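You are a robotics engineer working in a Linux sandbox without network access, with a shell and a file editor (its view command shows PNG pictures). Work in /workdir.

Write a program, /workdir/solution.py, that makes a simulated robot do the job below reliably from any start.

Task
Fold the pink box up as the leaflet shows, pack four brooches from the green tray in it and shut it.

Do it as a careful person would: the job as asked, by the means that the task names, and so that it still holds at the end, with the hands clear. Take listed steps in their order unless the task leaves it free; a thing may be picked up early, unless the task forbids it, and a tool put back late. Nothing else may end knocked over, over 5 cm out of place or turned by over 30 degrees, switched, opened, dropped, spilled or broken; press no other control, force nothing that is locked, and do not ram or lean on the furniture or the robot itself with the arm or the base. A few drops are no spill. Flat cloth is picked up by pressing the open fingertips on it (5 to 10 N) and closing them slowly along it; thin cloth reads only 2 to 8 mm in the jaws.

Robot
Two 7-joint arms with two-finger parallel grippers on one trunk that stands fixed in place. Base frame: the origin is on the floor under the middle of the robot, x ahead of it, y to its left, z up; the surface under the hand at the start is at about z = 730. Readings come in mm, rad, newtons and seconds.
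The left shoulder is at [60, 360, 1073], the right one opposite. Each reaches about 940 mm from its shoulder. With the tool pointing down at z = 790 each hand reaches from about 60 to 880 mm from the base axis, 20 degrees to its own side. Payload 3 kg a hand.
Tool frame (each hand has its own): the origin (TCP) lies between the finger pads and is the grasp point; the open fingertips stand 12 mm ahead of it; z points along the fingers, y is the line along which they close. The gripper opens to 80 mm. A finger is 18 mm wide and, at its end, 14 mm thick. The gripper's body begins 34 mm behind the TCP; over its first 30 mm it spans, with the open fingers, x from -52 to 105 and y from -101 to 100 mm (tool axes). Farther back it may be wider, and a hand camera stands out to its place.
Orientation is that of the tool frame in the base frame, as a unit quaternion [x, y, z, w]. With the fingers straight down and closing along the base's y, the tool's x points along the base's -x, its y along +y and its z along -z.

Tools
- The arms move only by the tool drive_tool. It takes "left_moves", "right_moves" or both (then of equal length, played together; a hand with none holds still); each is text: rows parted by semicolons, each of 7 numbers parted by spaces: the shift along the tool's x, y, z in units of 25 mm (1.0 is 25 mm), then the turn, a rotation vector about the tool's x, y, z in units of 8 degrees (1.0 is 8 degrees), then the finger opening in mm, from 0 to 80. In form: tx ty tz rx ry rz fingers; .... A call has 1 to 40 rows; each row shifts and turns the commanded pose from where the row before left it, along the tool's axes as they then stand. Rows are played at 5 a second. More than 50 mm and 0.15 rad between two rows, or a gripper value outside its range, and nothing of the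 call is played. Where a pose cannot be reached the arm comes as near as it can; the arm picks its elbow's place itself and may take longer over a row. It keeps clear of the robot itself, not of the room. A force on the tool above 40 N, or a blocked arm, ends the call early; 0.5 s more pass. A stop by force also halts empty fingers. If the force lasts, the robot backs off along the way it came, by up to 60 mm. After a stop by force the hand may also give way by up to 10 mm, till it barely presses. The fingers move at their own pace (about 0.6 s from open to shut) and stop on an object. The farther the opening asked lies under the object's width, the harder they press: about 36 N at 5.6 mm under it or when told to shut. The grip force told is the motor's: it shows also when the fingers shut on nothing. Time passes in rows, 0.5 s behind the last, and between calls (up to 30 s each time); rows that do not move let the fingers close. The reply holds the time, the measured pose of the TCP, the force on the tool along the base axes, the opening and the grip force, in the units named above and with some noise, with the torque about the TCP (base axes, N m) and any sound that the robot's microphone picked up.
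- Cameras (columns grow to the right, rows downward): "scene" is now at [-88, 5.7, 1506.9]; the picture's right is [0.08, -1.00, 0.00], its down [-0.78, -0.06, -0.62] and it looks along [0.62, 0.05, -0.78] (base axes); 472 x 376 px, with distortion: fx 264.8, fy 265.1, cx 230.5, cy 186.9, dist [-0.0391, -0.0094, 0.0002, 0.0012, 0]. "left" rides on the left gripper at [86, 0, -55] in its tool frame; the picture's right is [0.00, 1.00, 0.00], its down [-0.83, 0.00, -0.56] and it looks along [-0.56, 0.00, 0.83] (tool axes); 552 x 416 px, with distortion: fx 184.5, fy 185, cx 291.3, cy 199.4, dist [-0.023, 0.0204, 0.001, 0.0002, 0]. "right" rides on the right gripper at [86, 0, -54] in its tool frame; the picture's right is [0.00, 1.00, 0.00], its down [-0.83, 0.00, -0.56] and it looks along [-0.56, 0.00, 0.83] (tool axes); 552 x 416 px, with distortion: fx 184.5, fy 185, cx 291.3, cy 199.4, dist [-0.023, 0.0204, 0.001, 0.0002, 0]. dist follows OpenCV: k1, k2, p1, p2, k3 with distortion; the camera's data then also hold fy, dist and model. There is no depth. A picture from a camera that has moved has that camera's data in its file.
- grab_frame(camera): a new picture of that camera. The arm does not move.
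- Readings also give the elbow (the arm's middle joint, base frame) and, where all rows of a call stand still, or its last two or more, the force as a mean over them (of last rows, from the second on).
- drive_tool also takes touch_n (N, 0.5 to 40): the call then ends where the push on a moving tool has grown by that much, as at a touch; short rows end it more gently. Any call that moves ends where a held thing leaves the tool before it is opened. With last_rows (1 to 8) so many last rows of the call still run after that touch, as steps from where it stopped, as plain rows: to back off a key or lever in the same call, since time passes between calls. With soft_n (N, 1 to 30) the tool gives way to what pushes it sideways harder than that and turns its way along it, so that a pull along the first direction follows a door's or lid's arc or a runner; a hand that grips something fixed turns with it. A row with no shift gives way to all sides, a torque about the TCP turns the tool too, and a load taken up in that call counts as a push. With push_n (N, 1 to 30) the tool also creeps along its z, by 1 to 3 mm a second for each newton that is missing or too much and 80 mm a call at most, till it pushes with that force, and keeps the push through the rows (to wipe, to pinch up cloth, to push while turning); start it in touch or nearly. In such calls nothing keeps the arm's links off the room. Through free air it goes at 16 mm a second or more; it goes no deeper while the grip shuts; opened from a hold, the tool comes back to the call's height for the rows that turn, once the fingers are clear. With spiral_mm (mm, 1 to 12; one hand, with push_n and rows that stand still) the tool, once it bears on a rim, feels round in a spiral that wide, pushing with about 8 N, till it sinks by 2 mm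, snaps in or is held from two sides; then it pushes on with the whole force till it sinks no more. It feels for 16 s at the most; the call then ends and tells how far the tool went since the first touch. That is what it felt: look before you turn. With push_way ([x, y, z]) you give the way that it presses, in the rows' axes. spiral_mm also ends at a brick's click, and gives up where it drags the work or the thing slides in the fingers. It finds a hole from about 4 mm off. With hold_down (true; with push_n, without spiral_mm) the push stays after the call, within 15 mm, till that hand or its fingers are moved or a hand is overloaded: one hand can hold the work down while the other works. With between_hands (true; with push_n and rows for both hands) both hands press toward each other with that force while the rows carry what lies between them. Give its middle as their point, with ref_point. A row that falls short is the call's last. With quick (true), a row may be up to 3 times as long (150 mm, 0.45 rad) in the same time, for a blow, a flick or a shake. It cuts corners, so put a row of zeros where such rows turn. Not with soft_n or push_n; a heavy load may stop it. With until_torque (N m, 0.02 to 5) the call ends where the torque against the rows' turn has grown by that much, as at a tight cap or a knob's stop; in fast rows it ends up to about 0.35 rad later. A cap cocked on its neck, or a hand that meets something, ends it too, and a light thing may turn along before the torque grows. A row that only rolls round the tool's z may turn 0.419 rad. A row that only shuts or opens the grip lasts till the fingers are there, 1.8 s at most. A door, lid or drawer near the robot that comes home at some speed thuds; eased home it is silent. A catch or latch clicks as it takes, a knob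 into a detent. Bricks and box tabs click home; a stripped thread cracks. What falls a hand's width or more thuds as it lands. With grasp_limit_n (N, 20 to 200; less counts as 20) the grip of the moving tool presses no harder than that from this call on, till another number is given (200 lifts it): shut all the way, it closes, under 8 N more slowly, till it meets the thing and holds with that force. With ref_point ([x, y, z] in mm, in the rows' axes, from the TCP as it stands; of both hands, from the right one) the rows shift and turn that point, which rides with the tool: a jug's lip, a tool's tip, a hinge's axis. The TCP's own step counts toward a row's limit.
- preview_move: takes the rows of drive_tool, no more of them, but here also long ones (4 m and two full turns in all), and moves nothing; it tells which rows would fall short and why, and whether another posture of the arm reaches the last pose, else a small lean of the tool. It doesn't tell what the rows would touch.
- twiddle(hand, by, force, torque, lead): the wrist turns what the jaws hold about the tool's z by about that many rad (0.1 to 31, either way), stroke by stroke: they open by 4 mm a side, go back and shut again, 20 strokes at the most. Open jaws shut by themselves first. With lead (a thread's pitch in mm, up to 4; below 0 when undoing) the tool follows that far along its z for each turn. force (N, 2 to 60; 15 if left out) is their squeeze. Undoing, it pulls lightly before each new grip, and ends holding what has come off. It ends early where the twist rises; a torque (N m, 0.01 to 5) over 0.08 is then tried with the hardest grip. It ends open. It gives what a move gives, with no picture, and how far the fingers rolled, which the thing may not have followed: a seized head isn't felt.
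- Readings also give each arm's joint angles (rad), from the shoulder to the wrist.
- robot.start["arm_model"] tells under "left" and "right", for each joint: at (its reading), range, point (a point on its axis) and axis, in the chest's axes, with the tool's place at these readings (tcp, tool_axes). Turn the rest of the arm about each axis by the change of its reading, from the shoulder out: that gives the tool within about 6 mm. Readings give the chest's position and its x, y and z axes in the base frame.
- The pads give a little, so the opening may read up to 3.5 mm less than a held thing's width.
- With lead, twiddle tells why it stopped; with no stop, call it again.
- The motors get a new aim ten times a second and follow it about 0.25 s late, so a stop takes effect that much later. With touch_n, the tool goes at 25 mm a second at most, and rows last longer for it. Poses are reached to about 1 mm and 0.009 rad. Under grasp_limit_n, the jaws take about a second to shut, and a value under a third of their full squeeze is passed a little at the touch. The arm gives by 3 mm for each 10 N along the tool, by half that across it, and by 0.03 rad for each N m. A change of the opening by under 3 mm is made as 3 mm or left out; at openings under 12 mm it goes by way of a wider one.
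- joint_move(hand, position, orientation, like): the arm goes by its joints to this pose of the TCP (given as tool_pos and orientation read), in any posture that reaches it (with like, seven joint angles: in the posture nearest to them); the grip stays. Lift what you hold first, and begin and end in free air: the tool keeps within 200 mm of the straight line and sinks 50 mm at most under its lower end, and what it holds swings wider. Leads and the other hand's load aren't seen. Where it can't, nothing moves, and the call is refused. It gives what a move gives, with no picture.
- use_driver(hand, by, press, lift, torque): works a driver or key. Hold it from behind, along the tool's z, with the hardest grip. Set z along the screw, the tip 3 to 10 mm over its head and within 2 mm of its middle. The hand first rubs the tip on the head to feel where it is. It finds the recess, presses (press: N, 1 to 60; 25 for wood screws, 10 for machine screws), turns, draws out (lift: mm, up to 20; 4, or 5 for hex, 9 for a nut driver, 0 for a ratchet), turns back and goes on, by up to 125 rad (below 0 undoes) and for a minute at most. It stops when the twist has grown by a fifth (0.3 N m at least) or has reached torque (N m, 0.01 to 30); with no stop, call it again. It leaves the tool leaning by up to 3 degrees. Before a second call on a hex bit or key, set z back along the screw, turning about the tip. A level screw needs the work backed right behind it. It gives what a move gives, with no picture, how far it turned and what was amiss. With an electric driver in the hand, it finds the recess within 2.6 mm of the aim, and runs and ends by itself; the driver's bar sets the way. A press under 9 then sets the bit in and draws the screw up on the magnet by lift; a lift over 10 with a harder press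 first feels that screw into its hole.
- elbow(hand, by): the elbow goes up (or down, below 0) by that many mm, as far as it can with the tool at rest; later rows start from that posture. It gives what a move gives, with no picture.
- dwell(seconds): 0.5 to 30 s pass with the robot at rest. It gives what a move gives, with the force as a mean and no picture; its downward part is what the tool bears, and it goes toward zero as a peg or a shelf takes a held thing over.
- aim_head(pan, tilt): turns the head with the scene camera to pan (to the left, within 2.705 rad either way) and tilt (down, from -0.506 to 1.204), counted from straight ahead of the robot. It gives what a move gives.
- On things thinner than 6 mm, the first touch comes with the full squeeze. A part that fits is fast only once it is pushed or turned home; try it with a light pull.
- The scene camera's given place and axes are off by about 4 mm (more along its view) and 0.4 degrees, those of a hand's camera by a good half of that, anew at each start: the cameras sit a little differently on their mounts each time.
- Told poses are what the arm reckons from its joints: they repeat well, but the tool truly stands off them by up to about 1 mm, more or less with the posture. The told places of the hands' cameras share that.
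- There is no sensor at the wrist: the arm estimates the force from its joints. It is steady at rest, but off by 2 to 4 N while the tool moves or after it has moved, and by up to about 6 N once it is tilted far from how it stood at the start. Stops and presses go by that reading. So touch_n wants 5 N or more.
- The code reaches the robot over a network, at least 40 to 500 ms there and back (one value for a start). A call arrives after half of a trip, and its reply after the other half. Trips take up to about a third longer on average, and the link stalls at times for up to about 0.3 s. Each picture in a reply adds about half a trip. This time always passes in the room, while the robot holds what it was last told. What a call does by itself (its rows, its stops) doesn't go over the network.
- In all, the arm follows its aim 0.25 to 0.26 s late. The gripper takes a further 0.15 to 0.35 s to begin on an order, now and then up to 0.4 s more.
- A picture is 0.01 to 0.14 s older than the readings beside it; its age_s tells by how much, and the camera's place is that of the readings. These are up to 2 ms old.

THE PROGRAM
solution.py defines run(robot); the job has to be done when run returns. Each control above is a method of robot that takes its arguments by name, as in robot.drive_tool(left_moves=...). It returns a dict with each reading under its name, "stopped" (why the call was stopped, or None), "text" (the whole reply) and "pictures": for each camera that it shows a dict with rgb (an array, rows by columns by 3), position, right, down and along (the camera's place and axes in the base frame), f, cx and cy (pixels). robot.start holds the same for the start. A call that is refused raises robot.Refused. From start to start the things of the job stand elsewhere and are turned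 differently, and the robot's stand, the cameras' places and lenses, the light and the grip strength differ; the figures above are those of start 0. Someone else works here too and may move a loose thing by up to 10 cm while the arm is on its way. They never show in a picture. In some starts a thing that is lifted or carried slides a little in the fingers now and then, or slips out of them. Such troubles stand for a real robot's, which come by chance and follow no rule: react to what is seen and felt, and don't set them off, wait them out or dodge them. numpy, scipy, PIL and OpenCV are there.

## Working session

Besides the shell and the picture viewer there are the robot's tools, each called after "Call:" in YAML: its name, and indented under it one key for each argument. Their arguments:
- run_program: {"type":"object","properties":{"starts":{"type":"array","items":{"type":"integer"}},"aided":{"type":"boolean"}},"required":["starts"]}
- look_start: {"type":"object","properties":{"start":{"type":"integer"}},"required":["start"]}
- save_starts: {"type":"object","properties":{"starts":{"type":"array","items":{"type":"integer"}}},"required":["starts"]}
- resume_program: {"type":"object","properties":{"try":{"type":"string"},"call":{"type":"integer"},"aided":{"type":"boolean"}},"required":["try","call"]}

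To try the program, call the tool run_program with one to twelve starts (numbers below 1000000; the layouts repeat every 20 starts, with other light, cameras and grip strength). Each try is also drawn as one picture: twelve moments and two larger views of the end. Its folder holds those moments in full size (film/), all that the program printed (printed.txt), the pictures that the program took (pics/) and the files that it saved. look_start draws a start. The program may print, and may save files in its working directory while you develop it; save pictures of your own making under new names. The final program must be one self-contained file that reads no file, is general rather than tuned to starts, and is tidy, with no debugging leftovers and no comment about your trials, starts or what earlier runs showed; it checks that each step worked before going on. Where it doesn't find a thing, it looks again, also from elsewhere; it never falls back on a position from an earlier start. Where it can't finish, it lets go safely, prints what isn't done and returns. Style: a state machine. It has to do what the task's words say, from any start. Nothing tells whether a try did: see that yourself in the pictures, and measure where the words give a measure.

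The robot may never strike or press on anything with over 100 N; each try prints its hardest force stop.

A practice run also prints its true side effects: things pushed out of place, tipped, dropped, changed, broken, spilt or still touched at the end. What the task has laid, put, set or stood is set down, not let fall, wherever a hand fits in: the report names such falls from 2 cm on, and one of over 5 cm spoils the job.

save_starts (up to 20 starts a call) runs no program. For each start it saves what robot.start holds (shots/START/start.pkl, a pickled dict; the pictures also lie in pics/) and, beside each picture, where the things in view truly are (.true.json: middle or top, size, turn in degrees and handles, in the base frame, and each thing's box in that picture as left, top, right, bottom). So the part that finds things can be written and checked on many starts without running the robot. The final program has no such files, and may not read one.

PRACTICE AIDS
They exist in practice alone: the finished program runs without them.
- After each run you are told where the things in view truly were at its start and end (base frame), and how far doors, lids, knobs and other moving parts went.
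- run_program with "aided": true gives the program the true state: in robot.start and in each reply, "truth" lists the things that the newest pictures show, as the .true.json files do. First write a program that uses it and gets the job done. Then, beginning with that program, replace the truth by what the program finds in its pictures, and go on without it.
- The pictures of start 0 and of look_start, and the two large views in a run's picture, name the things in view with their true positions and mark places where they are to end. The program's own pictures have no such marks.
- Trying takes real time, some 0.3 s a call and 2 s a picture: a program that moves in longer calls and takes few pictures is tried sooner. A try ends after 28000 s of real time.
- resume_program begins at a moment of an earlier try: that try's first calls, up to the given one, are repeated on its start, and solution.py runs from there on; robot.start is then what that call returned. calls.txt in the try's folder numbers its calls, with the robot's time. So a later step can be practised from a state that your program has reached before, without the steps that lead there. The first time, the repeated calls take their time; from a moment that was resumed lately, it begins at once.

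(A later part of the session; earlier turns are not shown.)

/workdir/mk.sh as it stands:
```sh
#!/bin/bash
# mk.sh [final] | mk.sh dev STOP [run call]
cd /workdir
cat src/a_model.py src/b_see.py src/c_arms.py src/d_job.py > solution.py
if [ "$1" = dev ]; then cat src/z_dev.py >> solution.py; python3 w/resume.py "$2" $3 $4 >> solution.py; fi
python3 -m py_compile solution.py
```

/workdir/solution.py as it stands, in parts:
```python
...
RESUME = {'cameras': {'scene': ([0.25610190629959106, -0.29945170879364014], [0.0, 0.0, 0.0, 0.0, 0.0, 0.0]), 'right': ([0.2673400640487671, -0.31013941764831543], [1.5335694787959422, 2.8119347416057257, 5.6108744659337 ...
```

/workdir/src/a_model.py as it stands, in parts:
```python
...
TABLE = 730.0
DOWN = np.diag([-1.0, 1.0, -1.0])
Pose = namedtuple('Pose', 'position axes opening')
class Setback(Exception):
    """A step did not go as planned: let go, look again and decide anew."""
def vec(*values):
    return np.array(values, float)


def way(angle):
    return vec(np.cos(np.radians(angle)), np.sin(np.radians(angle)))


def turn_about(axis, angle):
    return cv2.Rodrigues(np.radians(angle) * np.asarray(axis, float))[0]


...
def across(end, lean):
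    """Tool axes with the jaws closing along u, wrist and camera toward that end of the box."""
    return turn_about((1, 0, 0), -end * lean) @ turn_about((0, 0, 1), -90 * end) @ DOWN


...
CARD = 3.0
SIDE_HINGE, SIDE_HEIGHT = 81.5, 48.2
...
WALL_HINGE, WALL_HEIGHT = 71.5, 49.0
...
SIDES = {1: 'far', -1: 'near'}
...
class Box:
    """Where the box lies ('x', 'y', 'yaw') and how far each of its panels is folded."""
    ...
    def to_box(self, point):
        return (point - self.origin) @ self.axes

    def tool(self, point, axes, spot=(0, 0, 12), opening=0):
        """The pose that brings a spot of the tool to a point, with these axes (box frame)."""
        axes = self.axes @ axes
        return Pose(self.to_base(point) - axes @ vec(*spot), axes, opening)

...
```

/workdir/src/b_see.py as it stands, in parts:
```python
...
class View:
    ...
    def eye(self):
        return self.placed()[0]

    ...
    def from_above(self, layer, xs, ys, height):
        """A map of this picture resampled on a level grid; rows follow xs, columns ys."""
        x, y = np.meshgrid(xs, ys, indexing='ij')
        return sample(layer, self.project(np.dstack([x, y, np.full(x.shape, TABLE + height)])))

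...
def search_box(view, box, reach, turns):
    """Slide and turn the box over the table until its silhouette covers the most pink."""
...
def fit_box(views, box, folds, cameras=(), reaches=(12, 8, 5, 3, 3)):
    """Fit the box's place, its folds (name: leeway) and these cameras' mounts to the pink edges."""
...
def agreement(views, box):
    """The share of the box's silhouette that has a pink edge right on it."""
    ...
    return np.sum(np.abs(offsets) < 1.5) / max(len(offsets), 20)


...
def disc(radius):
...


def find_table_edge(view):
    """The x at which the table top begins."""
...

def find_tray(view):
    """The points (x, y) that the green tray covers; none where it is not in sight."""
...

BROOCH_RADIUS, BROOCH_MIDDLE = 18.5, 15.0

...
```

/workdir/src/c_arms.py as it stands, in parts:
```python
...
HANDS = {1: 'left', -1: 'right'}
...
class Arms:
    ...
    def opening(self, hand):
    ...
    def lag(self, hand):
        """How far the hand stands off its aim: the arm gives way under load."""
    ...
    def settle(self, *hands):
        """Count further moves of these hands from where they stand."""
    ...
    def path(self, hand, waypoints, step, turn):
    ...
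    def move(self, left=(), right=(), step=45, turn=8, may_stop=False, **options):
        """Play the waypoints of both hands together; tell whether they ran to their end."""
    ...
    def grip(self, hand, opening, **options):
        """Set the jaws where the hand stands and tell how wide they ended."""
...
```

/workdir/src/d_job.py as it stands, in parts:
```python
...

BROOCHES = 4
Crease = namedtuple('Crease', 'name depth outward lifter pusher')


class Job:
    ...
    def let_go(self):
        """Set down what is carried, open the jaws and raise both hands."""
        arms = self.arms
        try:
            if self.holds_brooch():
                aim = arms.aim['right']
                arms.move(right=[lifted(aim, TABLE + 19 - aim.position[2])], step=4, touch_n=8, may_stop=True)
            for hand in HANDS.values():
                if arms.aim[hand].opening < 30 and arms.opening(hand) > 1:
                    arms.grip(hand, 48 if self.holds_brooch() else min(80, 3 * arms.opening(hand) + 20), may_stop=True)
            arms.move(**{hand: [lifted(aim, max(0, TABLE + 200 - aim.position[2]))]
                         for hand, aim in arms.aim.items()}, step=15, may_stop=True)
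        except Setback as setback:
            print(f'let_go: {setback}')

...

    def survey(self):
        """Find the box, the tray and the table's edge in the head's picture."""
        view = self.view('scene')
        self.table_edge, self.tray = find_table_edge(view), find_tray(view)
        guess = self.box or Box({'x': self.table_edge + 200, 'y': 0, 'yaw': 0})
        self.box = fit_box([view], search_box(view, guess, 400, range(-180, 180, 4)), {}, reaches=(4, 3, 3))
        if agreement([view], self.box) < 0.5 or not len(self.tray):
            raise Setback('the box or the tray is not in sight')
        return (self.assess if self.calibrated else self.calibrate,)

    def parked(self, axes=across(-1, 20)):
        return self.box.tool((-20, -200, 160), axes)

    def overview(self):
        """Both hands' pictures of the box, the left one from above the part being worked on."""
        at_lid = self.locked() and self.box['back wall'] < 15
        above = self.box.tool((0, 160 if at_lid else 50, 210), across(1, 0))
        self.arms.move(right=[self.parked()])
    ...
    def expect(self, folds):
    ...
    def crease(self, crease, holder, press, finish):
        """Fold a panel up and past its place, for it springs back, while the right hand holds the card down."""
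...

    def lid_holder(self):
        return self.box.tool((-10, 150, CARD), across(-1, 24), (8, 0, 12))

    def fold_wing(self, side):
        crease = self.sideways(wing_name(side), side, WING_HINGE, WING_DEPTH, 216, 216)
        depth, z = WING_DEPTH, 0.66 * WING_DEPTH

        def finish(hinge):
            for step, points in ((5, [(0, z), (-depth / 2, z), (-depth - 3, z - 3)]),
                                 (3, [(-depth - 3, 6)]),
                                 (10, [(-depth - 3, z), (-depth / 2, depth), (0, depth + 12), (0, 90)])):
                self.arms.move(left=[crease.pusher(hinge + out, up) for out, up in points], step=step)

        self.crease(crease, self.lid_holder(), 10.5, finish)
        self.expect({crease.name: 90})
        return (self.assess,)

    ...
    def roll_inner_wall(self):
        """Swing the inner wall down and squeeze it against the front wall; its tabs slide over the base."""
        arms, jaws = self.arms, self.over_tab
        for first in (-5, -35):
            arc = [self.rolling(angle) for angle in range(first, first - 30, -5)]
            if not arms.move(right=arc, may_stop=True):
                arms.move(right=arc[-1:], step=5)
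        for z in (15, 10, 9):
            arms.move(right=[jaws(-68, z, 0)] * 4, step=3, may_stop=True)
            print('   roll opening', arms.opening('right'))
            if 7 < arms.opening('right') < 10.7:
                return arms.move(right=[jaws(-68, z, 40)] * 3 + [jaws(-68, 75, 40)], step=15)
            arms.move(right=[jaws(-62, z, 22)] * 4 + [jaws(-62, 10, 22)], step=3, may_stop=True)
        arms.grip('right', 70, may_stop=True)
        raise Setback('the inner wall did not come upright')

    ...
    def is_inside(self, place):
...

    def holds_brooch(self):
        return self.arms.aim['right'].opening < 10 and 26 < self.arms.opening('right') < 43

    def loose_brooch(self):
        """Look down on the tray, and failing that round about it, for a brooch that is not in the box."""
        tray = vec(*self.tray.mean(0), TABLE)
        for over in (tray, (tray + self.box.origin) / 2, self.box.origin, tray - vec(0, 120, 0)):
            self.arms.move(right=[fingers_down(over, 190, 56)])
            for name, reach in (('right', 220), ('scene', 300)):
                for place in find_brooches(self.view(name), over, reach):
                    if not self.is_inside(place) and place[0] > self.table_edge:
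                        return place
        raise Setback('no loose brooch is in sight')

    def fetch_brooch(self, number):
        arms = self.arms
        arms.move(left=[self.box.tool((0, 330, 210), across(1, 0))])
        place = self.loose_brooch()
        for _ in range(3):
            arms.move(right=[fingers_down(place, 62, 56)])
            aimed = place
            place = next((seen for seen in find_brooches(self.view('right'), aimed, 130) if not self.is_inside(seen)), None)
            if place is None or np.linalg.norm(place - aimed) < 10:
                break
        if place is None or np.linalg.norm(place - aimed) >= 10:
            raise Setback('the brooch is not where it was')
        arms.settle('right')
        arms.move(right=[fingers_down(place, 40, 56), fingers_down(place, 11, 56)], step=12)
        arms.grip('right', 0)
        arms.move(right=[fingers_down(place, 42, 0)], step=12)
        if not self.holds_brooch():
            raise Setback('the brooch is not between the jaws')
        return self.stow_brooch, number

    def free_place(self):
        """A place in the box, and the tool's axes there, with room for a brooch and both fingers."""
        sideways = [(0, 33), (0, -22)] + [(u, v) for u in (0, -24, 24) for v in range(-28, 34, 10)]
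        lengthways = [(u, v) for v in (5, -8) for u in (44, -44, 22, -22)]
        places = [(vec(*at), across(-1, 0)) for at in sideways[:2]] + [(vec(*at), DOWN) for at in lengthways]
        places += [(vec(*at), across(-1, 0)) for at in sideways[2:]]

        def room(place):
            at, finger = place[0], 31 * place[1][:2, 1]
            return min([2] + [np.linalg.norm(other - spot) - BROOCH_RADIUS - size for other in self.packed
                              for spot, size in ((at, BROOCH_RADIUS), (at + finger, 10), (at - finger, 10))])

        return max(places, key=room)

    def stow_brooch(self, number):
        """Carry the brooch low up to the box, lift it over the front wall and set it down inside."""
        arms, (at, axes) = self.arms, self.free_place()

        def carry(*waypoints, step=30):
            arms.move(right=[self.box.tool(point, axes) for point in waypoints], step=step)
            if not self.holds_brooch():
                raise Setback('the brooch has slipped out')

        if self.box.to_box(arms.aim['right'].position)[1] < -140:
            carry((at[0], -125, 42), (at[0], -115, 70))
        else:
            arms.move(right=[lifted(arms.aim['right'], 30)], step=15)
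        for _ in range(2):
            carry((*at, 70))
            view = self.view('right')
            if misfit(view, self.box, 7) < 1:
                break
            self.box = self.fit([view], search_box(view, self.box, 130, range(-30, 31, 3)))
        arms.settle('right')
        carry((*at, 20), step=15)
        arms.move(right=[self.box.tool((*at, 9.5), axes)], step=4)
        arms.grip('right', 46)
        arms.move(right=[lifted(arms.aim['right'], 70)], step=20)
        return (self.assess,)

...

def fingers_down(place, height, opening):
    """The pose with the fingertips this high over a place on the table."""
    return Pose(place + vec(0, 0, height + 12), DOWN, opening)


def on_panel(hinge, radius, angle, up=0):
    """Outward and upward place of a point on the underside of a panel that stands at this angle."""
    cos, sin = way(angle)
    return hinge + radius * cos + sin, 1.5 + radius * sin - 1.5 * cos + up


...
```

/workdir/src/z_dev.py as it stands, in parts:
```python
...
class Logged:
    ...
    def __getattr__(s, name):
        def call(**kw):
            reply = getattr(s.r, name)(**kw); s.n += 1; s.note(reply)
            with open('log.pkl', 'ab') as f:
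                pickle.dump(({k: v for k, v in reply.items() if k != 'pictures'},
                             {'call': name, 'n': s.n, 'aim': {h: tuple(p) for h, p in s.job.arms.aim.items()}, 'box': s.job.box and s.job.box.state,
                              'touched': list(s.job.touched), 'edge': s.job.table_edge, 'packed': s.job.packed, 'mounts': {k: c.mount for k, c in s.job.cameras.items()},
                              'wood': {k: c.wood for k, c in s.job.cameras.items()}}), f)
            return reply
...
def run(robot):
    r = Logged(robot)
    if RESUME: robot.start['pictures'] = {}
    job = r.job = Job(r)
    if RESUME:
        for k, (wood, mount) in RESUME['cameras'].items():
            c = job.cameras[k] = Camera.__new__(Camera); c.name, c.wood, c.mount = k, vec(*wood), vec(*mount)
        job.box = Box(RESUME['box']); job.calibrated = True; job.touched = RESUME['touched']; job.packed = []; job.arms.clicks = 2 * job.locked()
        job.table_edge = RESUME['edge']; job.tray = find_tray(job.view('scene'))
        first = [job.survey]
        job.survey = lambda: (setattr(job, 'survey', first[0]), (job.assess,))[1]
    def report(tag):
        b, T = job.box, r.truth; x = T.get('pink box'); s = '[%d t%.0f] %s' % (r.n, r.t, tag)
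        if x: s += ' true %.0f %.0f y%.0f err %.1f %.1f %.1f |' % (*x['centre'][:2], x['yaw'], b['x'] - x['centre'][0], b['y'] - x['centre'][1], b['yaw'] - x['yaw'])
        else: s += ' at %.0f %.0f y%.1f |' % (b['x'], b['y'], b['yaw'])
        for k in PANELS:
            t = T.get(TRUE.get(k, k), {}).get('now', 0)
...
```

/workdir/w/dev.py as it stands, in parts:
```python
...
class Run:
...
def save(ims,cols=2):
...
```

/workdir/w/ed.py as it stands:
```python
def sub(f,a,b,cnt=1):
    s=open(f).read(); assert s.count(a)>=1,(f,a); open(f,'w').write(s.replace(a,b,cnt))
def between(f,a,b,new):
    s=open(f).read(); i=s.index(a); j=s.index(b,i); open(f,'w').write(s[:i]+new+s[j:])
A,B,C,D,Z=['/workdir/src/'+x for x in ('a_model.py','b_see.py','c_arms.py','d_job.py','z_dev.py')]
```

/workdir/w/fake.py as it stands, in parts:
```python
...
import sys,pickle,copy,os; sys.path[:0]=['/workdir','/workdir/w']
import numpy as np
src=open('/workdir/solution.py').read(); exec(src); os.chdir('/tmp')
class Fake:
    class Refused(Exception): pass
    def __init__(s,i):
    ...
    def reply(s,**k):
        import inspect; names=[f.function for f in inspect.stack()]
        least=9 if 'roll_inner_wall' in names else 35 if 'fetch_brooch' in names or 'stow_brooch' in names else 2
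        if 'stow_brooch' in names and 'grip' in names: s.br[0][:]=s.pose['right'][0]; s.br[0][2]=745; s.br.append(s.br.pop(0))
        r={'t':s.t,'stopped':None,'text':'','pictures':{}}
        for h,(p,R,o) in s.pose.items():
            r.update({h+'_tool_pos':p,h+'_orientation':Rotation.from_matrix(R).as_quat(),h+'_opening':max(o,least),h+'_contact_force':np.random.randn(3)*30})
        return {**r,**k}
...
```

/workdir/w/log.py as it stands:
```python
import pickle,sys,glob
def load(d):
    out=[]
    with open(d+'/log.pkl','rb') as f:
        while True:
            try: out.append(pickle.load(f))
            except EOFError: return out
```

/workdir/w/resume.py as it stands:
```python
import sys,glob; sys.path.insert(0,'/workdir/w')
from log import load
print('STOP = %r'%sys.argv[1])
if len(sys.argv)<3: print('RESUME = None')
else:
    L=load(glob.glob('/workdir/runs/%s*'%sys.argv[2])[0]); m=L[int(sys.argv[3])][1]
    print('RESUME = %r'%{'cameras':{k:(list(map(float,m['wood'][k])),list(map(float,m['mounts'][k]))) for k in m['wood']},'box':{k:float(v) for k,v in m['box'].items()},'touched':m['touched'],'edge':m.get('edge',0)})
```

View /workdir/runs/054_start5/film.png

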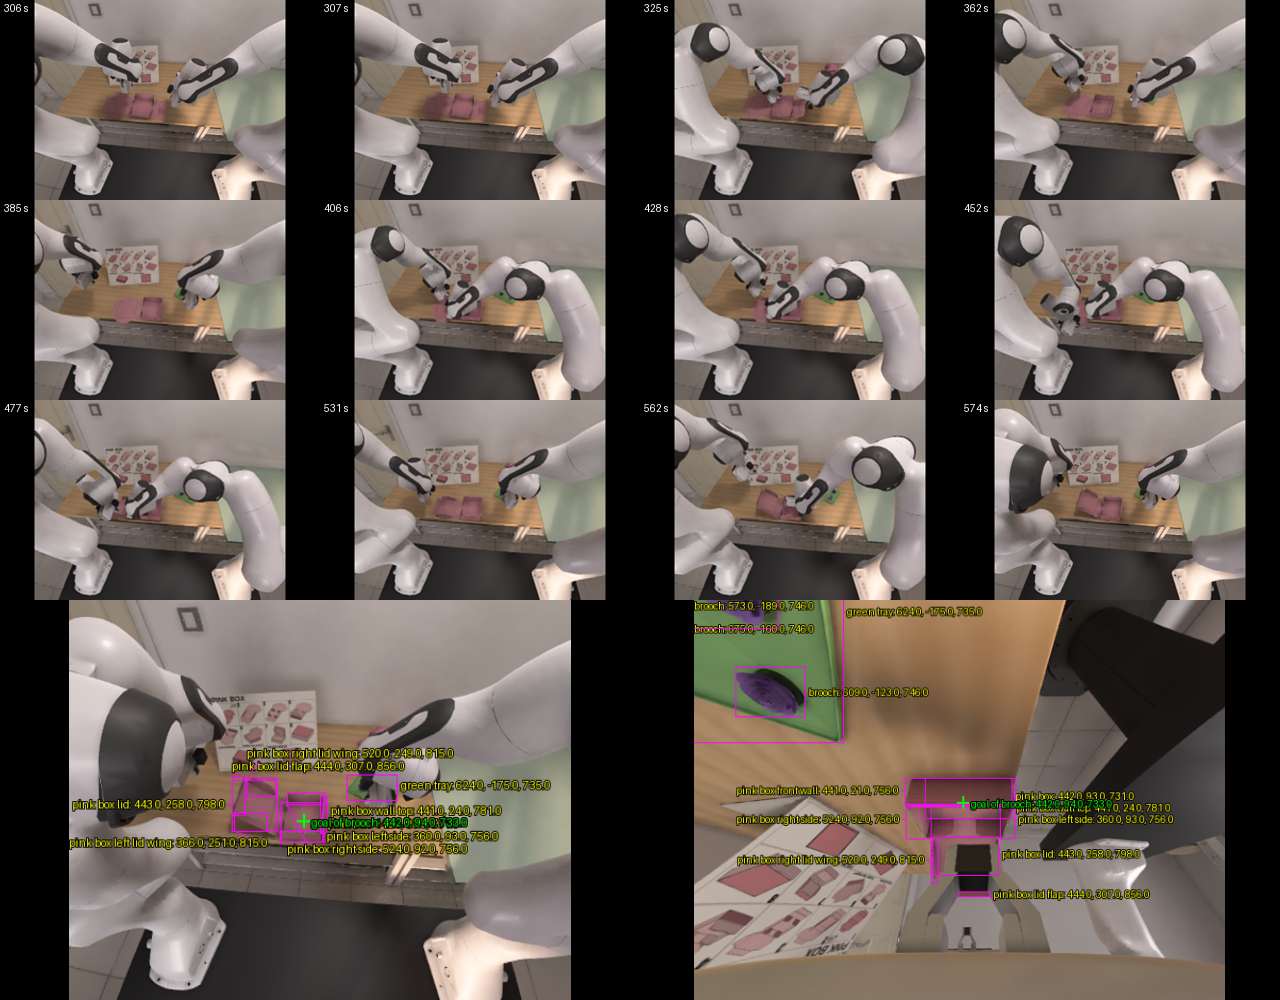

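```bash
cd /workdir; python3 - <<'E'
import sys; sys.path.insert(0,'w')
from ed import *
between(D,"    def survey(self):","    def parked",'''    def survey(self):
        """Find the box, the tray and the table's edge in the head's picture; look elsewhere if that failed."""
        attempt = self.tries[self.survey,]
        if attempt > 1:
            self.arms.move(**{hand: [Pose(vec(520, side * 430, TABLE + 300), DOWN, 80)] for side, hand in HANDS.items()})
            pan, tilt = HEAD_AIMS[attempt % len(HEAD_AIMS)]
            self.robot.aim_head(pan=pan, tilt=tilt)
        view = self.view('scene')
        table_edge, tray = find_table_edge(view), find_tray(view)
        guess = self.box or Box({'x': table_edge + 200, 'y': 0, 'yaw': 0})
        box = fit_box([view], search_box(view, guess, 400, range(-180, 180, 4)), {}, reaches=(4, 3, 3))
        if agreement([view], box) < 0.5 or not len(tray):
            raise Setback('the box or the tray is not in sight')
        self.table_edge, self.tray, self.box = table_edge, tray, box
        return (self.assess if self.calibrated else self.calibrate,)

''')
sub(D,"BROOCHES = 4\n","BROOCHES = 4\nHEAD_AIMS = ((0.3, 0.9), (-0.15, 0.9), (0.1, 0.9), (0.1, 1.1))\n")
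sub(D,"""    def lid_holder(self):
        return self.box.tool((-10, 150, CARD)""","""    def lid_holder(self, side=1):
        return self.box.tool((-12 * side, 150, CARD)""")
sub(D,"self.crease(crease, self.lid_holder(), 10.5, finish)\n        self.expect({crease.name: 90})","self.crease(crease, self.lid_holder(side), 10.5, finish)\n        self.expect({crease.name: 90})")
sub(D,"for z in (15, 10, 9):","for z in (15, 10, 8, 8):")
sub(D,"[jaws(-62, 10, 22)], step=3","[jaws(-62, min(z, 10), 22)], step=3")
sub(Z,"job.tray = find_tray(job.view('scene'))","job.tray = np.array(RESUME['tray'])")
sub(Z,"'edge': s.job.table_edge,","'edge': s.job.table_edge, 'tray': s.job.tray,")
sub('w/resume.py',"    print('RESUME = %r'%{","""    import numpy as np
    if m.get('tray') is None or not len(m['tray']):
        c=[x['centre'] for a,_ in L for x in a.get('truth') or [] if x['name']=='green tray'][0]; m['tray']=np.array([(c[0]+a,c[1]+b) for a in range(-80,81,10) for b in range(-80,81,10)],float)
    print('RESUME = %r'%{'tray':m['tray'][::7].tolist(),""")
E
./mk.sh dev '' 054 127
```

```text
(no output)
```

Call:
resume_program:
  try: "054_start5"
  call: 293
  aided: true

```text
start 5: the program ran to its end; ended at 710 s after 75 calls; force stops 1, the hardest at 40 N; side effects: none; picture: runs/055_start5/film.png
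truly, at the start (base frame, mm): pink box middle [504.0, 180.0, 731.0], turned 26.0 degrees; brooch middle [675.0, -160.0, 746.0], turned -29.0 degrees; pink box inside top [503.0, 181.0, 733.0], turned 26.0 degrees; brooch middle [639.0, -225.0, 746.0], turned 51.0 degrees; brooch middle [573.0, -189.0, 746.0], turned 91.0 degrees; brooch middle [609.0, -123.0, 746.0], turned 11.0 degrees; pink box right front ear middle [642.0, 139.0, 731.0], turned to -0.0 degrees (shut 90.0, open 0.0); box leaflet middle [789.0, 286.0, 863.0], turned -81.0 degrees; pink box front wall middle [546.0, 94.0, 731.0], turned to -0.0 degrees (shut 90.0, open 0.0); pink box wall top middle [559.0, 69.0, 731.0], turned to -0.0 degrees (shut 90.0, open 0.0); pink box right side middle [599.0, 227.0, 731.0], turned to -0.0 degrees (shut 90.0, open 0.0); pink box inner wall middle [571.0, 44.0, 731.0], turned to -0.0 degrees (shut 90.0, open 0.0); pink box right back ear middle [556.0, 313.0, 731.0], turned to 0.0 degrees (shut 90.0, open 0.0); pink box left front ear middle [452.0, 46.0, 731.0], turned to -0.0 degrees (shut 90.0, open 0.0); green tray middle [624.0, -175.0, 735.0], turned 151.0 degrees; pink box back wall middle [461.0, 266.0, 731.0], turned to -0.0 degrees (shut 90.0, open 0.0)
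truly, at the end (base frame, mm): pink box middle [442.0, 93.0, 731.0], turned -1.0 degrees; brooch middle [599.0, -165.0, 746.0], turned 81.0 degrees; pink box inside top [442.0, 94.0, 733.0], turned -1.0 degrees; brooch middle [643.0, -265.0, 746.0], turned 51.0 degrees; brooch middle [679.0, -198.0, 746.0], turned -28.0 degrees; brooch middle [624.0, -131.0, 746.0], turned -8.0 degrees; pink box lid flap middle [444.0, 307.0, 856.0], turned to 71.4 degrees (shut 90.0, open 0.0); pink box left lid wing middle [366.0, 251.0, 815.0], turned to 90.0 degrees (shut 90.0, open 0.0); pink box right lid wing middle [520.0, 249.0, 815.0], turned to 90.1 degrees (shut 90.0, open 0.0); pink box lid middle [443.0, 258.0, 798.0], turned to 0.3 degrees (shut 90.0, open 0.0); pink box wall top middle [441.0, 24.0, 781.0], turned to 85.4 degrees (shut 90.0, open 0.0); pink box left back ear middle [388.0, 161.0, 756.0], turned to 90.3 degrees (shut 90.0, open 0.0); pink box right back ear middle [497.0, 160.0, 756.0], turned to 90.0 degrees (shut 90.0, open 0.0); pink box back wall middle [442.0, 184.0, 746.0], turned to 35.2 degrees (shut 90.0, open 0.0); pink box left side middle [360.0, 93.0, 756.0], turned to 89.0 degrees (shut 90.0, open 0.0); pink box right side middle [524.0, 92.0, 756.0], turned to 89.0 degrees (shut 90.0, open 0.0)
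truly, parts that move: pink box right front ear turns from 90 (shut) to 0 (open) degrees: -0 at the start, -0 to 90.7 on the way, 89.6 at the end; pink box front wall turns from 90 (shut) to 0 (open) degrees: -0 at the start, -0 to 90.6 on the way, 89.4 at the end; pink box wall top turns from 90 (shut) to 0 (open) degrees: -0 at the start, -0.2 to 98.3 on the way, 85.4 at the end; pink box right side turns from 90 (shut) to 0 (open) degrees: -0 at the start, -0 to 90 on the way, 89 at the end; pink box inner wall turns from 90 (shut) to 0 (open) degrees: -0 at the start, -0 to 106.2 on the way, 93.7 at the end; pink box right back ear turns from 90 (shut) to 0 (open) degrees: 0 at the start, 0 to 90.2 on the way, 90 at the end; pink box left front ear turns from 90 (shut) to 0 (open) degrees: -0 at the start, -0 to 109.7 on the way, 89.6 at the end; pink box back wall turns from 90 (shut) to 0 (open) degrees: -0 at the start, -0.2 to 90.5 on the way, 35.2 at the end
[4 t573] fetch_brooch 0 m0.0 a0.94 true 442 93 y-1 err -2.0 -0.3 0.5 | fw 88/89 wt 90/85 iw 90/94 bw 38/0 lid -2/0 flap 74/71 fs 89/0 fw 90/90 fbe 90/90 ffe 90/0 ns 89/0 nw 91/90 nbe 91/90 nfe 90/90
fetch_brooch: the brooch is not between the jaws
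[18 t600] fetch_brooch 0 m0.0 a0.91 true 442 93 y-1 err -2.3 0.2 0.4 | fw 88/89 wt 90/85 iw 90/94 bw 38/35 lid -2/0 flap 74/71 fs 89/0 fw 90/90 fbe 90/90 ffe 90/90 ns 89/89 nw 91/90 nbe 91/90 nfe 90/90
fetch_brooch: the brooch is not between the jaws
[34 t630] fetch_brooch 0 m0.0 a0.90 true 442 93 y-1 err -2.3 0.0 0.4 | fw 88/89 wt 90/85 iw 90/94 bw 38/35 lid -2/0 flap 74/71 fs 89/89 fw 90/90 fbe 90/90 ffe 90/90 ns 89/89 nw 91/90 nbe 91/90 nfe 90/90
fetch_brooch: the brooch is not between the jaws
[48 t658] fetch_brooch 0 m0.0 a0.92 true 442 93 y-1 err -2.2 -0.0 0.4 | fw 88/89 wt 90/85 iw 90/94 bw 38/35 lid -2/0 flap 74/71 fs 89/89 fw 90/90 fbe 90/90 ffe 90/90 ns 89/89 nw 91/90 nbe 91/90 nfe 90/90
fetch_brooch: stopped in row 1 (right hand): the force on the tool passed its limit at 40 N (the readings are from after the stop); the commanded pose is now the measured one
[61 t683] fetch_brooch 0 m0.0 a0.87 true 442 93 y-1 err -2.4 -0.1 0.3 | fw 88/89 wt 90/85 iw 90/94 bw 38/35 lid -2/0 flap 74/71 fs 89/89 fw 90/90 fbe 90/90 ffe 90/90 ns 89/89 nw 91/90 nbe 91/90 nfe 90/90
fetch_brooch: stopped in row 3 (right hand): the held thing left the tool; the commanded pose is now the measured one
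[74 t707] fetch_brooch 0 m0.0 a0.92 true 442 93 y-1 err -2.5 -0.3 0.3 | fw 88/89 wt 90/85 iw 90/94 bw 38/35 lid -2/0 flap 74/71 fs 89/89 fw 90/90 fbe 90/90 ffe 90/90 ns 89/89 nw 91/90 nbe 91/90 nfe 90/90
Not done: only 0 of 4 brooches are packed; the lid is not shut
{'scene': array([0., 0., 0., 0., 0., 0.]), 'right': array([ 1.5,  2.8,  5.6, -0.1, -0.2, -0.1]), 'left': array([6.3, 3.3, 1.2, 0.3, 0. , 0.3])} 338.0
```

```bash
cd /workdir/w; cat > bt.py <<'E'
from dev import *
R=Run(sys.argv[1]); f=lambda v:'['+' '.join('%.1f'%x for x in v)+']'
for i in range(int(sys.argv[2]),min(int(sys.argv[3]),len(R.L))):
    a,m=R.L[i]
    if m['call']=='grab_frame': print(i+1,'pic'); continue
    if 'right_tool_pos' not in a: continue
    br=[(x['centre'],x['tilt']) for x in a.get('truth') or [] if x['name']=='brooch']
    tr=[x['centre'][:2] for x in a.get('truth') or [] if x['name']=='green tray']
    p=vec(*a['right_tool_pos']); br.sort(key=lambda b:np.linalg.norm(p-b[0]))
    print(i+1,f(p-vec(0,0,742)),'F'+f(a['right_contact_force']),'o%.1f g%.0f'%(a['right_opening'],a['right_grip_force']),br[:1],tr,(a['stopped'] or '')[:50],a.get('heard') or '')
E
python3 bt.py 055_start5 4 75 | grep -v pic; python3 - <<'E'
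from dev import *
R=Run('055_start5'); ims=[]
for i in R.grabs[2:4]:
    v=R.view(i); ims.append(cv2.resize(v.shot['rgb'][60:330,130:450],None,fx=2,fy=2,interpolation=cv2.INTER_CUBIC))
save(ims)
E
```

```text
5 [419.1 -112.0 159.4] F[-1.4 -0.4 -0.3] o0.0 g21 [([573.0, -189.0, 746.0], 0)] []  
6 [623.5 -176.4 190.1] F[-1.7 0.6 -0.5] o56.2 g0 [([639.0, -225.0, 746.0], 0)] [[624.0, -175.0]]  
8 [576.2 -187.4 61.9] F[0.2 -1.4 -1.7] o56.2 g0 [([573.0, -189.0, 746.0], 0)] [[624.0, -175.0]]  
10 [576.2 -186.0 11.6] F[-0.5 -1.5 -1.4] o56.2 g0 [([573.0, -189.0, 746.0], 0)] [[624.0, -175.0]]  
11 [575.9 -186.1 11.5] F[-0.2 -0.6 -0.7] o23.9 g28 [([573.0, -186.0, 746.0], 0)] [[624.0, -175.0]]  
12 [576.5 -185.7 41.9] F[-1.7 -0.1 -1.7] o23.9 g29 [([573.0, -186.0, 777.0], 0)] [[624.0, -175.0]]  
13 [576.4 -185.7 41.8] F[-1.8 -0.1 -1.4] o80.1 g0 [([573.0, -184.0, 746.0], 0)] [[624.0, -175.0]]  
14 [576.4 -186.7 188.2] F[1.2 0.1 -0.3] o80.1 g0 [([573.0, -184.0, 746.0], 0)] [[624.0, -175.0]]  
15 [418.6 -110.9 160.0] F[0.6 -2.1 -1.2] o0.0 g20 [([573.0, -184.0, 746.0], 0)] []  
16 [418.9 -111.1 160.1] F[-1.1 -2.0 -0.8] o0.0 g20 [([573.0, -184.0, 746.0], 0)] []  
19 [419.0 -111.1 160.1] F[-1.0 0.5 -1.1] o0.0 g21 [([573.0, -184.0, 746.0], 0)] []  
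20 [623.9 -176.0 189.9] F[-1.0 0.0 -0.8] o55.9 g0 [([639.0, -225.0, 746.0], 0)] [[624.0, -175.0]]  
22 [576.7 -180.8 61.6] F[-0.8 1.1 -0.8] o55.9 g0 [([578.0, -182.0, 746.0], 0)] [[624.0, -175.0]]  
24 [602.9 -169.9 61.6] F[-3.0 -0.8 -2.2] o55.9 g0 [([601.0, -173.0, 746.0], 0)] [[624.0, -175.0]]  
26 [607.3 -169.2 19.8] F[-3.0 -1.8 16.2] o55.4 g0 [([601.0, -173.0, 746.0], 0)] [[624.0, -174.0]]  
27 [608.7 -167.7 20.2] F[-0.5 4.8 16.6] o25.2 g24 [([604.0, -168.0, 746.0], 1)] [[626.0, -184.0]]  
28 [606.1 -170.7 41.8] F[-1.7 -1.2 -1.4] o24.2 g27 [([601.0, -171.0, 768.0], 3)] [[625.0, -187.0]]  
29 [606.1 -170.7 41.8] F[-1.8 -1.1 -1.3] o80.1 g0 [([601.0, -173.0, 746.0], 0)] [[625.0, -187.0]]  
30 [604.9 -170.3 187.9] F[-1.6 0.9 -1.8] o80.1 g0 [([601.0, -173.0, 746.0], 0)] [[625.0, -187.0]]  
31 [418.3 -109.5 158.2] F[-0.2 0.3 -1.5] o0.0 g23 [([609.0, -137.0, 746.0], 0)] []  
32 [418.3 -109.3 158.6] F[-1.0 -0.7 -2.1] o0.0 g23 [([609.0, -137.0, 746.0], 0)] []  
35 [418.2 -109.5 158.6] F[-1.0 1.4 -1.1] o0.0 g23 [([609.0, -137.0, 746.0], 0)] []  
36 [623.5 -175.1 189.9] F[-2.1 -0.2 -1.2] o55.6 g0 [([601.0, -173.0, 746.0], 0)] [[625.0, -187.0]]  
38 [605.4 -165.7 62.5] F[-0.6 0.2 0.6] o55.6 g0 [([601.0, -173.0, 746.0], 0)] [[625.0, -187.0]]  
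40 [607.1 -167.7 20.3] F[-7.4 -0.9 22.8] o55.6 g0 [([602.0, -172.0, 746.0], 0)] [[626.0, -186.0]]  
41 [608.5 -165.1 20.6] F[0.1 5.7 18.9] o24.2 g28 [([604.0, -164.0, 748.0], 2)] [[628.0, -193.0]]  
42 [605.4 -169.4 40.5] F[0.1 -0.9 -1.5] o23.9 g27 [([600.0, -169.0, 768.0], 1)] [[626.0, -196.0]]  
43 [605.4 -169.4 41.4] F[0.8 -0.9 -0.7] o80.1 g0 [([599.0, -172.0, 749.0], 11)] [[626.0, -196.0]]  
44 [605.7 -169.0 187.1] F[0.9 0.7 -2.2] o80.1 g0 [([599.0, -172.0, 749.0], 11)] [[626.0, -196.0]]  
45 [417.5 -111.4 159.3] F[-0.1 -0.1 -1.2] o0.0 g23 [([599.0, -172.0, 749.0], 11)] []  
46 [417.7 -111.1 159.1] F[-0.7 1.2 -1.6] o0.0 g22 [([599.0, -172.0, 749.0], 11)] []  
49 [417.7 -110.8 159.0] F[0.0 1.3 -1.0] o0.0 g23 [([599.0, -172.0, 749.0], 11)] []  
50 [623.4 -177.2 188.9] F[-2.1 0.6 -0.5] o55.4 g0 [([599.0, -172.0, 749.0], 11)] [[626.0, -196.0]]  
52 [603.4 -164.5 61.1] F[0.8 -0.6 0.0] o55.4 g0 [([599.0, -172.0, 749.0], 11)] [[626.0, -196.0]]  
54 [607.9 -165.5 20.7] F[-3.3 -1.9 20.1] o55.1 g0 [([600.0, -171.0, 746.0], 0)] [[627.0, -195.0]]  
55 [612.1 -164.6 27.0] F[-0.2 -1.1 10.9] o15.9 g29 [([600.0, -161.0, 750.0], 21)] [[627.0, -197.0]] stopped in row 1 (right hand): the force on the to 
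56 [611.9 -164.9 27.4] F[-0.1 0.8 -2.4] o67.1 g0 [([598.0, -161.0, 746.0], 0)] [[626.0, -191.0]]  
57 [608.7 -163.6 181.9] F[-0.1 0.7 -1.0] o67.1 g0 [([598.0, -161.0, 746.0], 0)] [[626.0, -191.0]]  
58 [417.7 -111.5 159.5] F[-0.7 1.0 -1.0] o0.0 g23 [([598.0, -161.0, 746.0], 0)] []  
59 [417.9 -111.9 159.8] F[-0.5 -1.2 0.0] o0.0 g23 [([598.0, -161.0, 746.0], 0)] []  
62 [417.9 -111.7 159.8] F[-0.9 -1.4 0.1] o0.0 g23 [([598.0, -161.0, 746.0], 0)] []  
63 [624.7 -176.0 191.2] F[-2.1 0.3 0.1] o55.6 g0 [([598.0, -161.0, 746.0], 0)] [[626.0, -191.0]]  
65 [602.3 -158.3 62.0] F[-0.7 1.2 -1.2] o55.6 g0 [([598.0, -161.0, 746.0], 0)] [[626.0, -191.0]]  
67 [604.2 -156.9 20.2] F[-5.2 -3.4 18.3] o55.4 g0 [([599.0, -161.0, 746.0], 0)] [[627.0, -191.0]]  
68 [605.9 -154.3 20.9] F[-2.2 4.0 16.8] o26.0 g26 [([602.0, -153.0, 747.0], 0)] [[629.0, -200.0]]  
69 [603.0 -158.9 41.7] F[-1.6 1.2 -0.8] o0.0 g23 [([599.0, -166.0, 746.0], 2)] [[628.0, -209.0]] stopped in row 3 (right hand): the held thing left 
70 [603.3 -159.3 187.9] F[-0.7 -1.0 -2.5] o0.0 g23 [([599.0, -165.0, 746.0], 0)] [[628.0, -209.0]]  
71 [417.1 -111.1 159.7] F[-0.8 -0.9 -0.6] o0.0 g22 [([599.0, -165.0, 746.0], 0)] []  
72 [417.3 -111.4 158.6] F[-0.4 0.9 -1.3] o0.0 g23 [([599.0, -165.0, 746.0], 0)] []  
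75 [417.0 -111.2 188.0] F[0.1 -1.6 -1.1] o0.0 g23 [([599.0, -165.0, 746.0], 0)] []  
```

View /workdir/w/o.png

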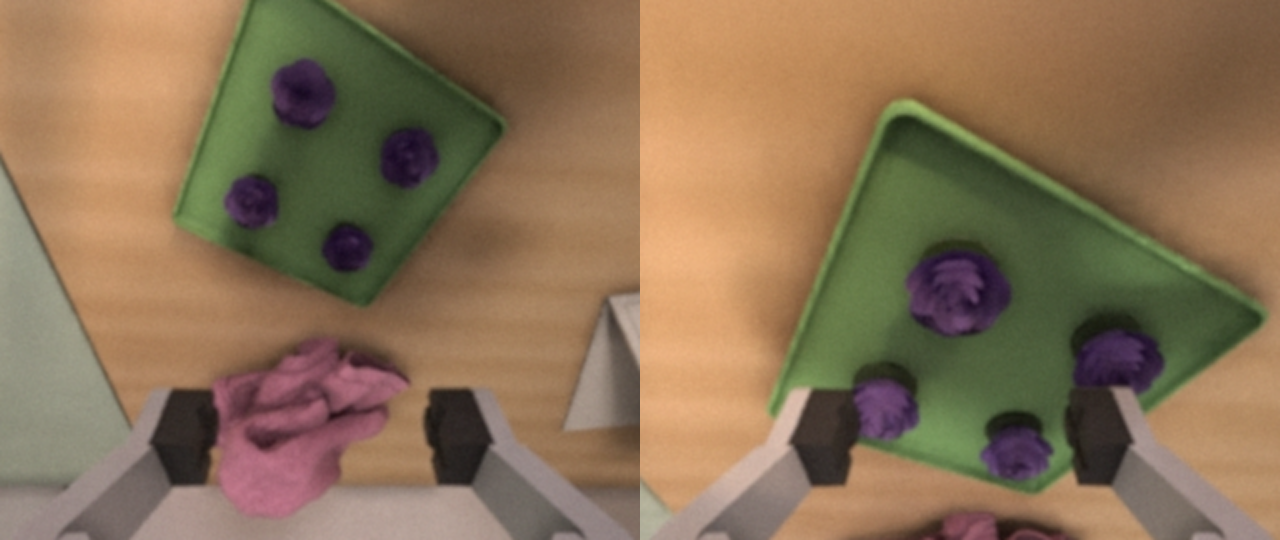

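```bash
cd /workdir/w; cat > bd.py <<'E'
from dev import *
import dev
R=Run(sys.argv[1])
def find(view, around, reach, h, rad):
    cell = 1.5
    xs, ys = (np.arange(middle - reach, middle + reach, cell) for middle in around[:2])
    purple = view.from_above(view.purple * view.clear, xs, ys, h)
    k=disc(round(rad/cell)); cover=cv2.filter2D(purple,-1,np.float32(k)/k.sum()); found=[]
    while cover.max() > 0.5:
        row, column = np.unravel_index(cover.argmax(), cover.shape); c=cover.max()
        place = vec(xs[row], ys[column])
        for _ in range(6):
            distance = np.hypot(*np.meshgrid(xs - place[0], ys - place[1], indexing='ij'))
            weight = purple * (distance < rad+2)
            place = vec(weight.sum(1) @ xs / weight.sum(), weight.sum(0) @ ys / weight.sum())
        found.append((place,c)); cover[row, column] = cover[distance < 30] = 0; purple[distance<rad+2]=0
    return found
for h,rad in ((15,18),(20,18),(20,16),(23,17)):
  print(h,rad)
  for i in R.grabs:
    v=R.view(i)
    if v.camera.name!='right' or R.L[i+1 if i+1<len(R.L) else i][1]['call']=='grab_frame' or R.L[i-1][1]['call']=='grab_frame' or i>45: continue
    tr=[vec(*x['centre'][:2]) for a in (R.L[i][0],) for x in a.get('truth') or [] if x['name']=='brooch']
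    F=find(v,vec(620,-180),150,h,rad)
    print(' ',i+1,round(v.eye[2]-730),' '.join('%s c%.2f'%(np.round(p-min(tr,key=lambda t:np.linalg.norm(t-p)),1),c) for p,c in F))
E
python3 bd.py 055_start5
```

```text
15 18
  7 252 [2.7 2.5] c0.80 [2.7 3.4] c0.79 [3.1 2.8] c0.74 [2.6 3.2] c0.73
  9 124 [3.5 2.7] c0.80 [-1.7  3.1] c0.54
  21 252 [2.8 2.6] c0.80 [2.5 3.7] c0.78 [3.8 2.6] c0.75 [2.8 3.1] c0.71
  23 124 [2.2 3. ] c0.74 [-1.8  3.2] c0.55
  25 124 [4.7 2.9] c0.93 [4.6 2.2] c0.91
  37 251 [2.8 2.4] c0.84 [3.3 3.3] c0.82 [2.5 3.2] c0.77 [2.7 3. ] c0.68
  39 123 [5.1 3. ] c0.94 [4.8 2.6] c0.91
20 18
  7 252 [1.3 1.4] c0.77 [-0.1  3.1] c0.76 [2.4 3.1] c0.71 [0.5 4.2] c0.70
  9 124 [-0.2  2.8] c0.75
  21 252 [1.4 1.5] c0.77 [-0.3  3.3] c0.75 [3.1 2.8] c0.72 [0.8 4.1] c0.68
  23 124 [-2.7  2.5] c0.68 [-6.8  0.6] c0.50
  25 124 [0.6 0.7] c0.88 [0.8 2.3] c0.85
  37 251 [1.3 1.5] c0.82 [1.9 3.2] c0.79 [-0.3  3.1] c0.74 [0.6 4.2] c0.65
  39 123 [0.9 1.4] c0.89 [1.  2.7] c0.85
20 16
  7 252 [1.3 1.4] c0.89 [-0.1  3. ] c0.88 [2.4 3.1] c0.84 [0.5 4.2] c0.82
  9 124 [-0.5  3. ] c0.84 [-6.9 -0.1] c0.58
  21 252 [1.4 1.5] c0.89 [-0.4  3.3] c0.86 [3.1 2.8] c0.84 [0.7 4.1] c0.79
  23 124 [-2.7  2.5] c0.79 [-6.9  0.3] c0.60
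  25 124 [0.5 0.7] c0.96 [0.7 2.3] c0.95
  37 251 [1.5 1.9] c0.92 [2.  3.6] c0.90 [-0.3  3.1] c0.86 [0.6 4.3] c0.76
  39 123 [1.  1.7] c0.97 [0.9 3.1] c0.94
23 17
  7 252 [0.4 0.7] c0.88 [-1.8  2.8] c0.86 [2.  3.2] c0.82 [-0.7  4.8] c0.80
  9 124 [-2.3  2.8] c0.81 [-9.9 -1.7] c0.55
  21 252 [0.6 0.8] c0.87 [-2.  3.] c0.84 [2.7 2.9] c0.82 [-0.5  4.7] c0.78
  23 124 [-5.5  2.3] c0.76 [-9.9 -1.2] c0.56
  25 124 [-1.9 -0.6] c0.94 [-1.5  2.4] c0.92
  37 251 [0.5 1.1] c0.91 [1.2 3.3] c0.88 [-2.  3.] c0.85 [-0.6  5. ] c0.75
  39 123 [-1.6  0.7] c0.95 [-1.2  2.9] c0.92
```

```bash
cd /workdir; python3 - <<'E'
import sys; sys.path.insert(0,'w')
from ed import *
s=open(B).read(); s=s[:s.index("BROOCH_RADIUS, BROOCH_MIDDLE")]+'''BROOCH_RADIUS, BLOSSOM_RADIUS, BLOSSOM_HEIGHT = 18.5, 16.0, 19.5


def find_brooches(view, around, reach):
    """The places of the purple things of a brooch's size within reach of a point, the nearest first."""
    cell = 1.5
    xs, ys = (np.arange(middle - reach, middle + reach, cell) for middle in around[:2])
    purple = view.from_above(view.purple * view.clear, xs, ys, BLOSSOM_HEIGHT)
    cover, wide = (cv2.filter2D(purple, -1, np.float32(shape) / shape.sum())
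                   for shape in (disc(round(BLOSSOM_RADIUS / cell)), disc(round(55 / cell))))
    cover[wide > 0.6] = 0
    found = []
    while cover.max() > 0.45:
        row, column = np.unravel_index(cover.argmax(), cover.shape)
        place = vec(xs[row], ys[column], TABLE)
        for _ in range(6):
            distance = np.hypot(*np.meshgrid(xs - place[0], ys - place[1], indexing='ij'))
            weight = purple * (distance < BROOCH_RADIUS) + 1e-9
            place[:2] = weight.sum(1) @ xs / weight.sum(), weight.sum(0) @ ys / weight.sum()
        found.append(place)
        cover[row, column] = cover[distance < 1.6 * BROOCH_RADIUS] = 0
    return sorted(found, key=lambda place: np.linalg.norm(place[:2] - around[:2]))


'''
open(B,'w').write(s)
between(D,"    def holds_brooch","    def free_place",'''    def holds_brooch(self):
        return self.arms.aim['right'].opening < 10 and 17 < self.arms.opening('right') < 42

    def loose_brooches(self, view, around, reach):
        return [place for place in find_brooches(view, around, reach)
                if not self.is_inside(place) and place[0] > self.table_edge]

    def search_brooches(self):
        """Look down on the tray, and failing that round about it, for brooches that are not in the box."""
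        tray = vec(*self.tray.mean(0), TABLE)
        for over in (tray, (tray + self.box.origin) / 2, self.box.origin, tray - vec(0, 120, 0)):
            self.arms.move(right=[fingers_down(over, 190, 48)])
            for name, reach in (('right', 220), ('scene', 300)):
                places = self.loose_brooches(self.view(name), over, reach)
                if places:
                    return places
        raise Setback('no loose brooch is in sight')

    def finger_room(self, place, yaw, places):
        """How far the open fingers stay from the other brooches and from the box."""
        room = [12]
        for finger in (place + turn_about((0, 0, 1), yaw) @ vec(0, 31 * side, 0) for side in SIDES):
            room += [np.linalg.norm(other - finger) - BROOCH_RADIUS - 10 for other in places if other is not place]
            room.append(max(np.abs(self.box.to_box(finger)[:2]) - (SIDE_HINGE, WALL_HINGE)) - 22)
        return min(room)

    def fetch_brooch(self, number):
        """Take the brooch with the most room round it, after a close look on the way."""
        arms, yaws = self.arms, (0, 30, -30, 60, 90, -60)
        arms.move(left=[self.box.tool((0, 330, 210), across(1, 0))])
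        places = self.search_brooches()
        place = max(places, key=lambda place: max(self.finger_room(place, yaw, places) for yaw in yaws))
        for _ in range(4):
            arms.move(right=[fingers_down(place + vec(25, 0, 0), 70, 48)])
            aimed, places = place, self.loose_brooches(self.view('right'), place, 130)
            if not places:
                break
            place = places[0]
            if np.linalg.norm(place - aimed) < 12:
                return self.grasp_brooch(place, max(yaws, key=lambda yaw: self.finger_room(place, yaw, places)), number)
        raise Setback('the brooch is not where it was')

    def grasp_brooch(self, place, yaw, number):
        arms = self.arms
        arms.settle('right')
        arms.move(right=[fingers_down(place, 62, 48, yaw), fingers_down(place, 36, 48, yaw)], step=20)
        arms.move(right=[fingers_down(place, 11, 48, yaw)], step=6)
        if arms.lag('right')[2] > 4:
            raise Setback('a finger has come down on something')
        arms.grip('right', 0)
        arms.move(right=[fingers_down(place, 42, 0, yaw)], step=12)
        if not self.holds_brooch():
            raise Setback('the brooch is not between the jaws')
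        return self.stow_brooch, number

''')
sub(D,"arms.grip('right', 46)","arms.grip('right', arms.opening('right') + 14)")
between(D,"def fingers_down","def on_panel",'''def fingers_down(place, height, opening, yaw=0):
    """The pose with the fingertips this high over a place on the table."""
    return Pose(place + vec(0, 0, height + 12), turn_about((0, 0, 1), yaw) @ DOWN, opening)


''')
sub(D,"at, finger = place[0], 31 * place[1][:2, 1]","at, finger = place[0], 27 * place[1][:2, 1]")
sub(D,"48 if self.holds_brooch() else min(80, 3 * arms.opening(hand) + 20)","arms.opening(hand) + 20")
sub('w/fake.py',"else 35 if","else 24 if")
E
./mk.sh dev '' ; python3 w/fake.py 5 | tail -4; ./mk.sh dev '' 054 127
```

```text
The box is folded, packed and shut.
[337 t652] None m0.0 a0.84 at 437 83 y0.2 | fw 86/0 wt 90/0 iw 90/0 bw 91/0 lid 100/0 flap 88/0 fs 89/0 fw 89/0 fbe 89/0 ffe 90/0 ns 89/0 nw 89/0 nbe 89/0 nfe 90/0
    packed [[-0.0, -14.0], [-0.0, 41.0], [42.0, 11.0], [-44.0, 9.0]]
{'scene': array([0., 0., 0., 0., 0., 0.]), 'right': array([-0. , -0.1,  1. ,  0. ,  0. , -0. ]), 'left': array([ 0.6, -0. ,  1.2, -0.1,  0.1,  0.1])} 338.0
```

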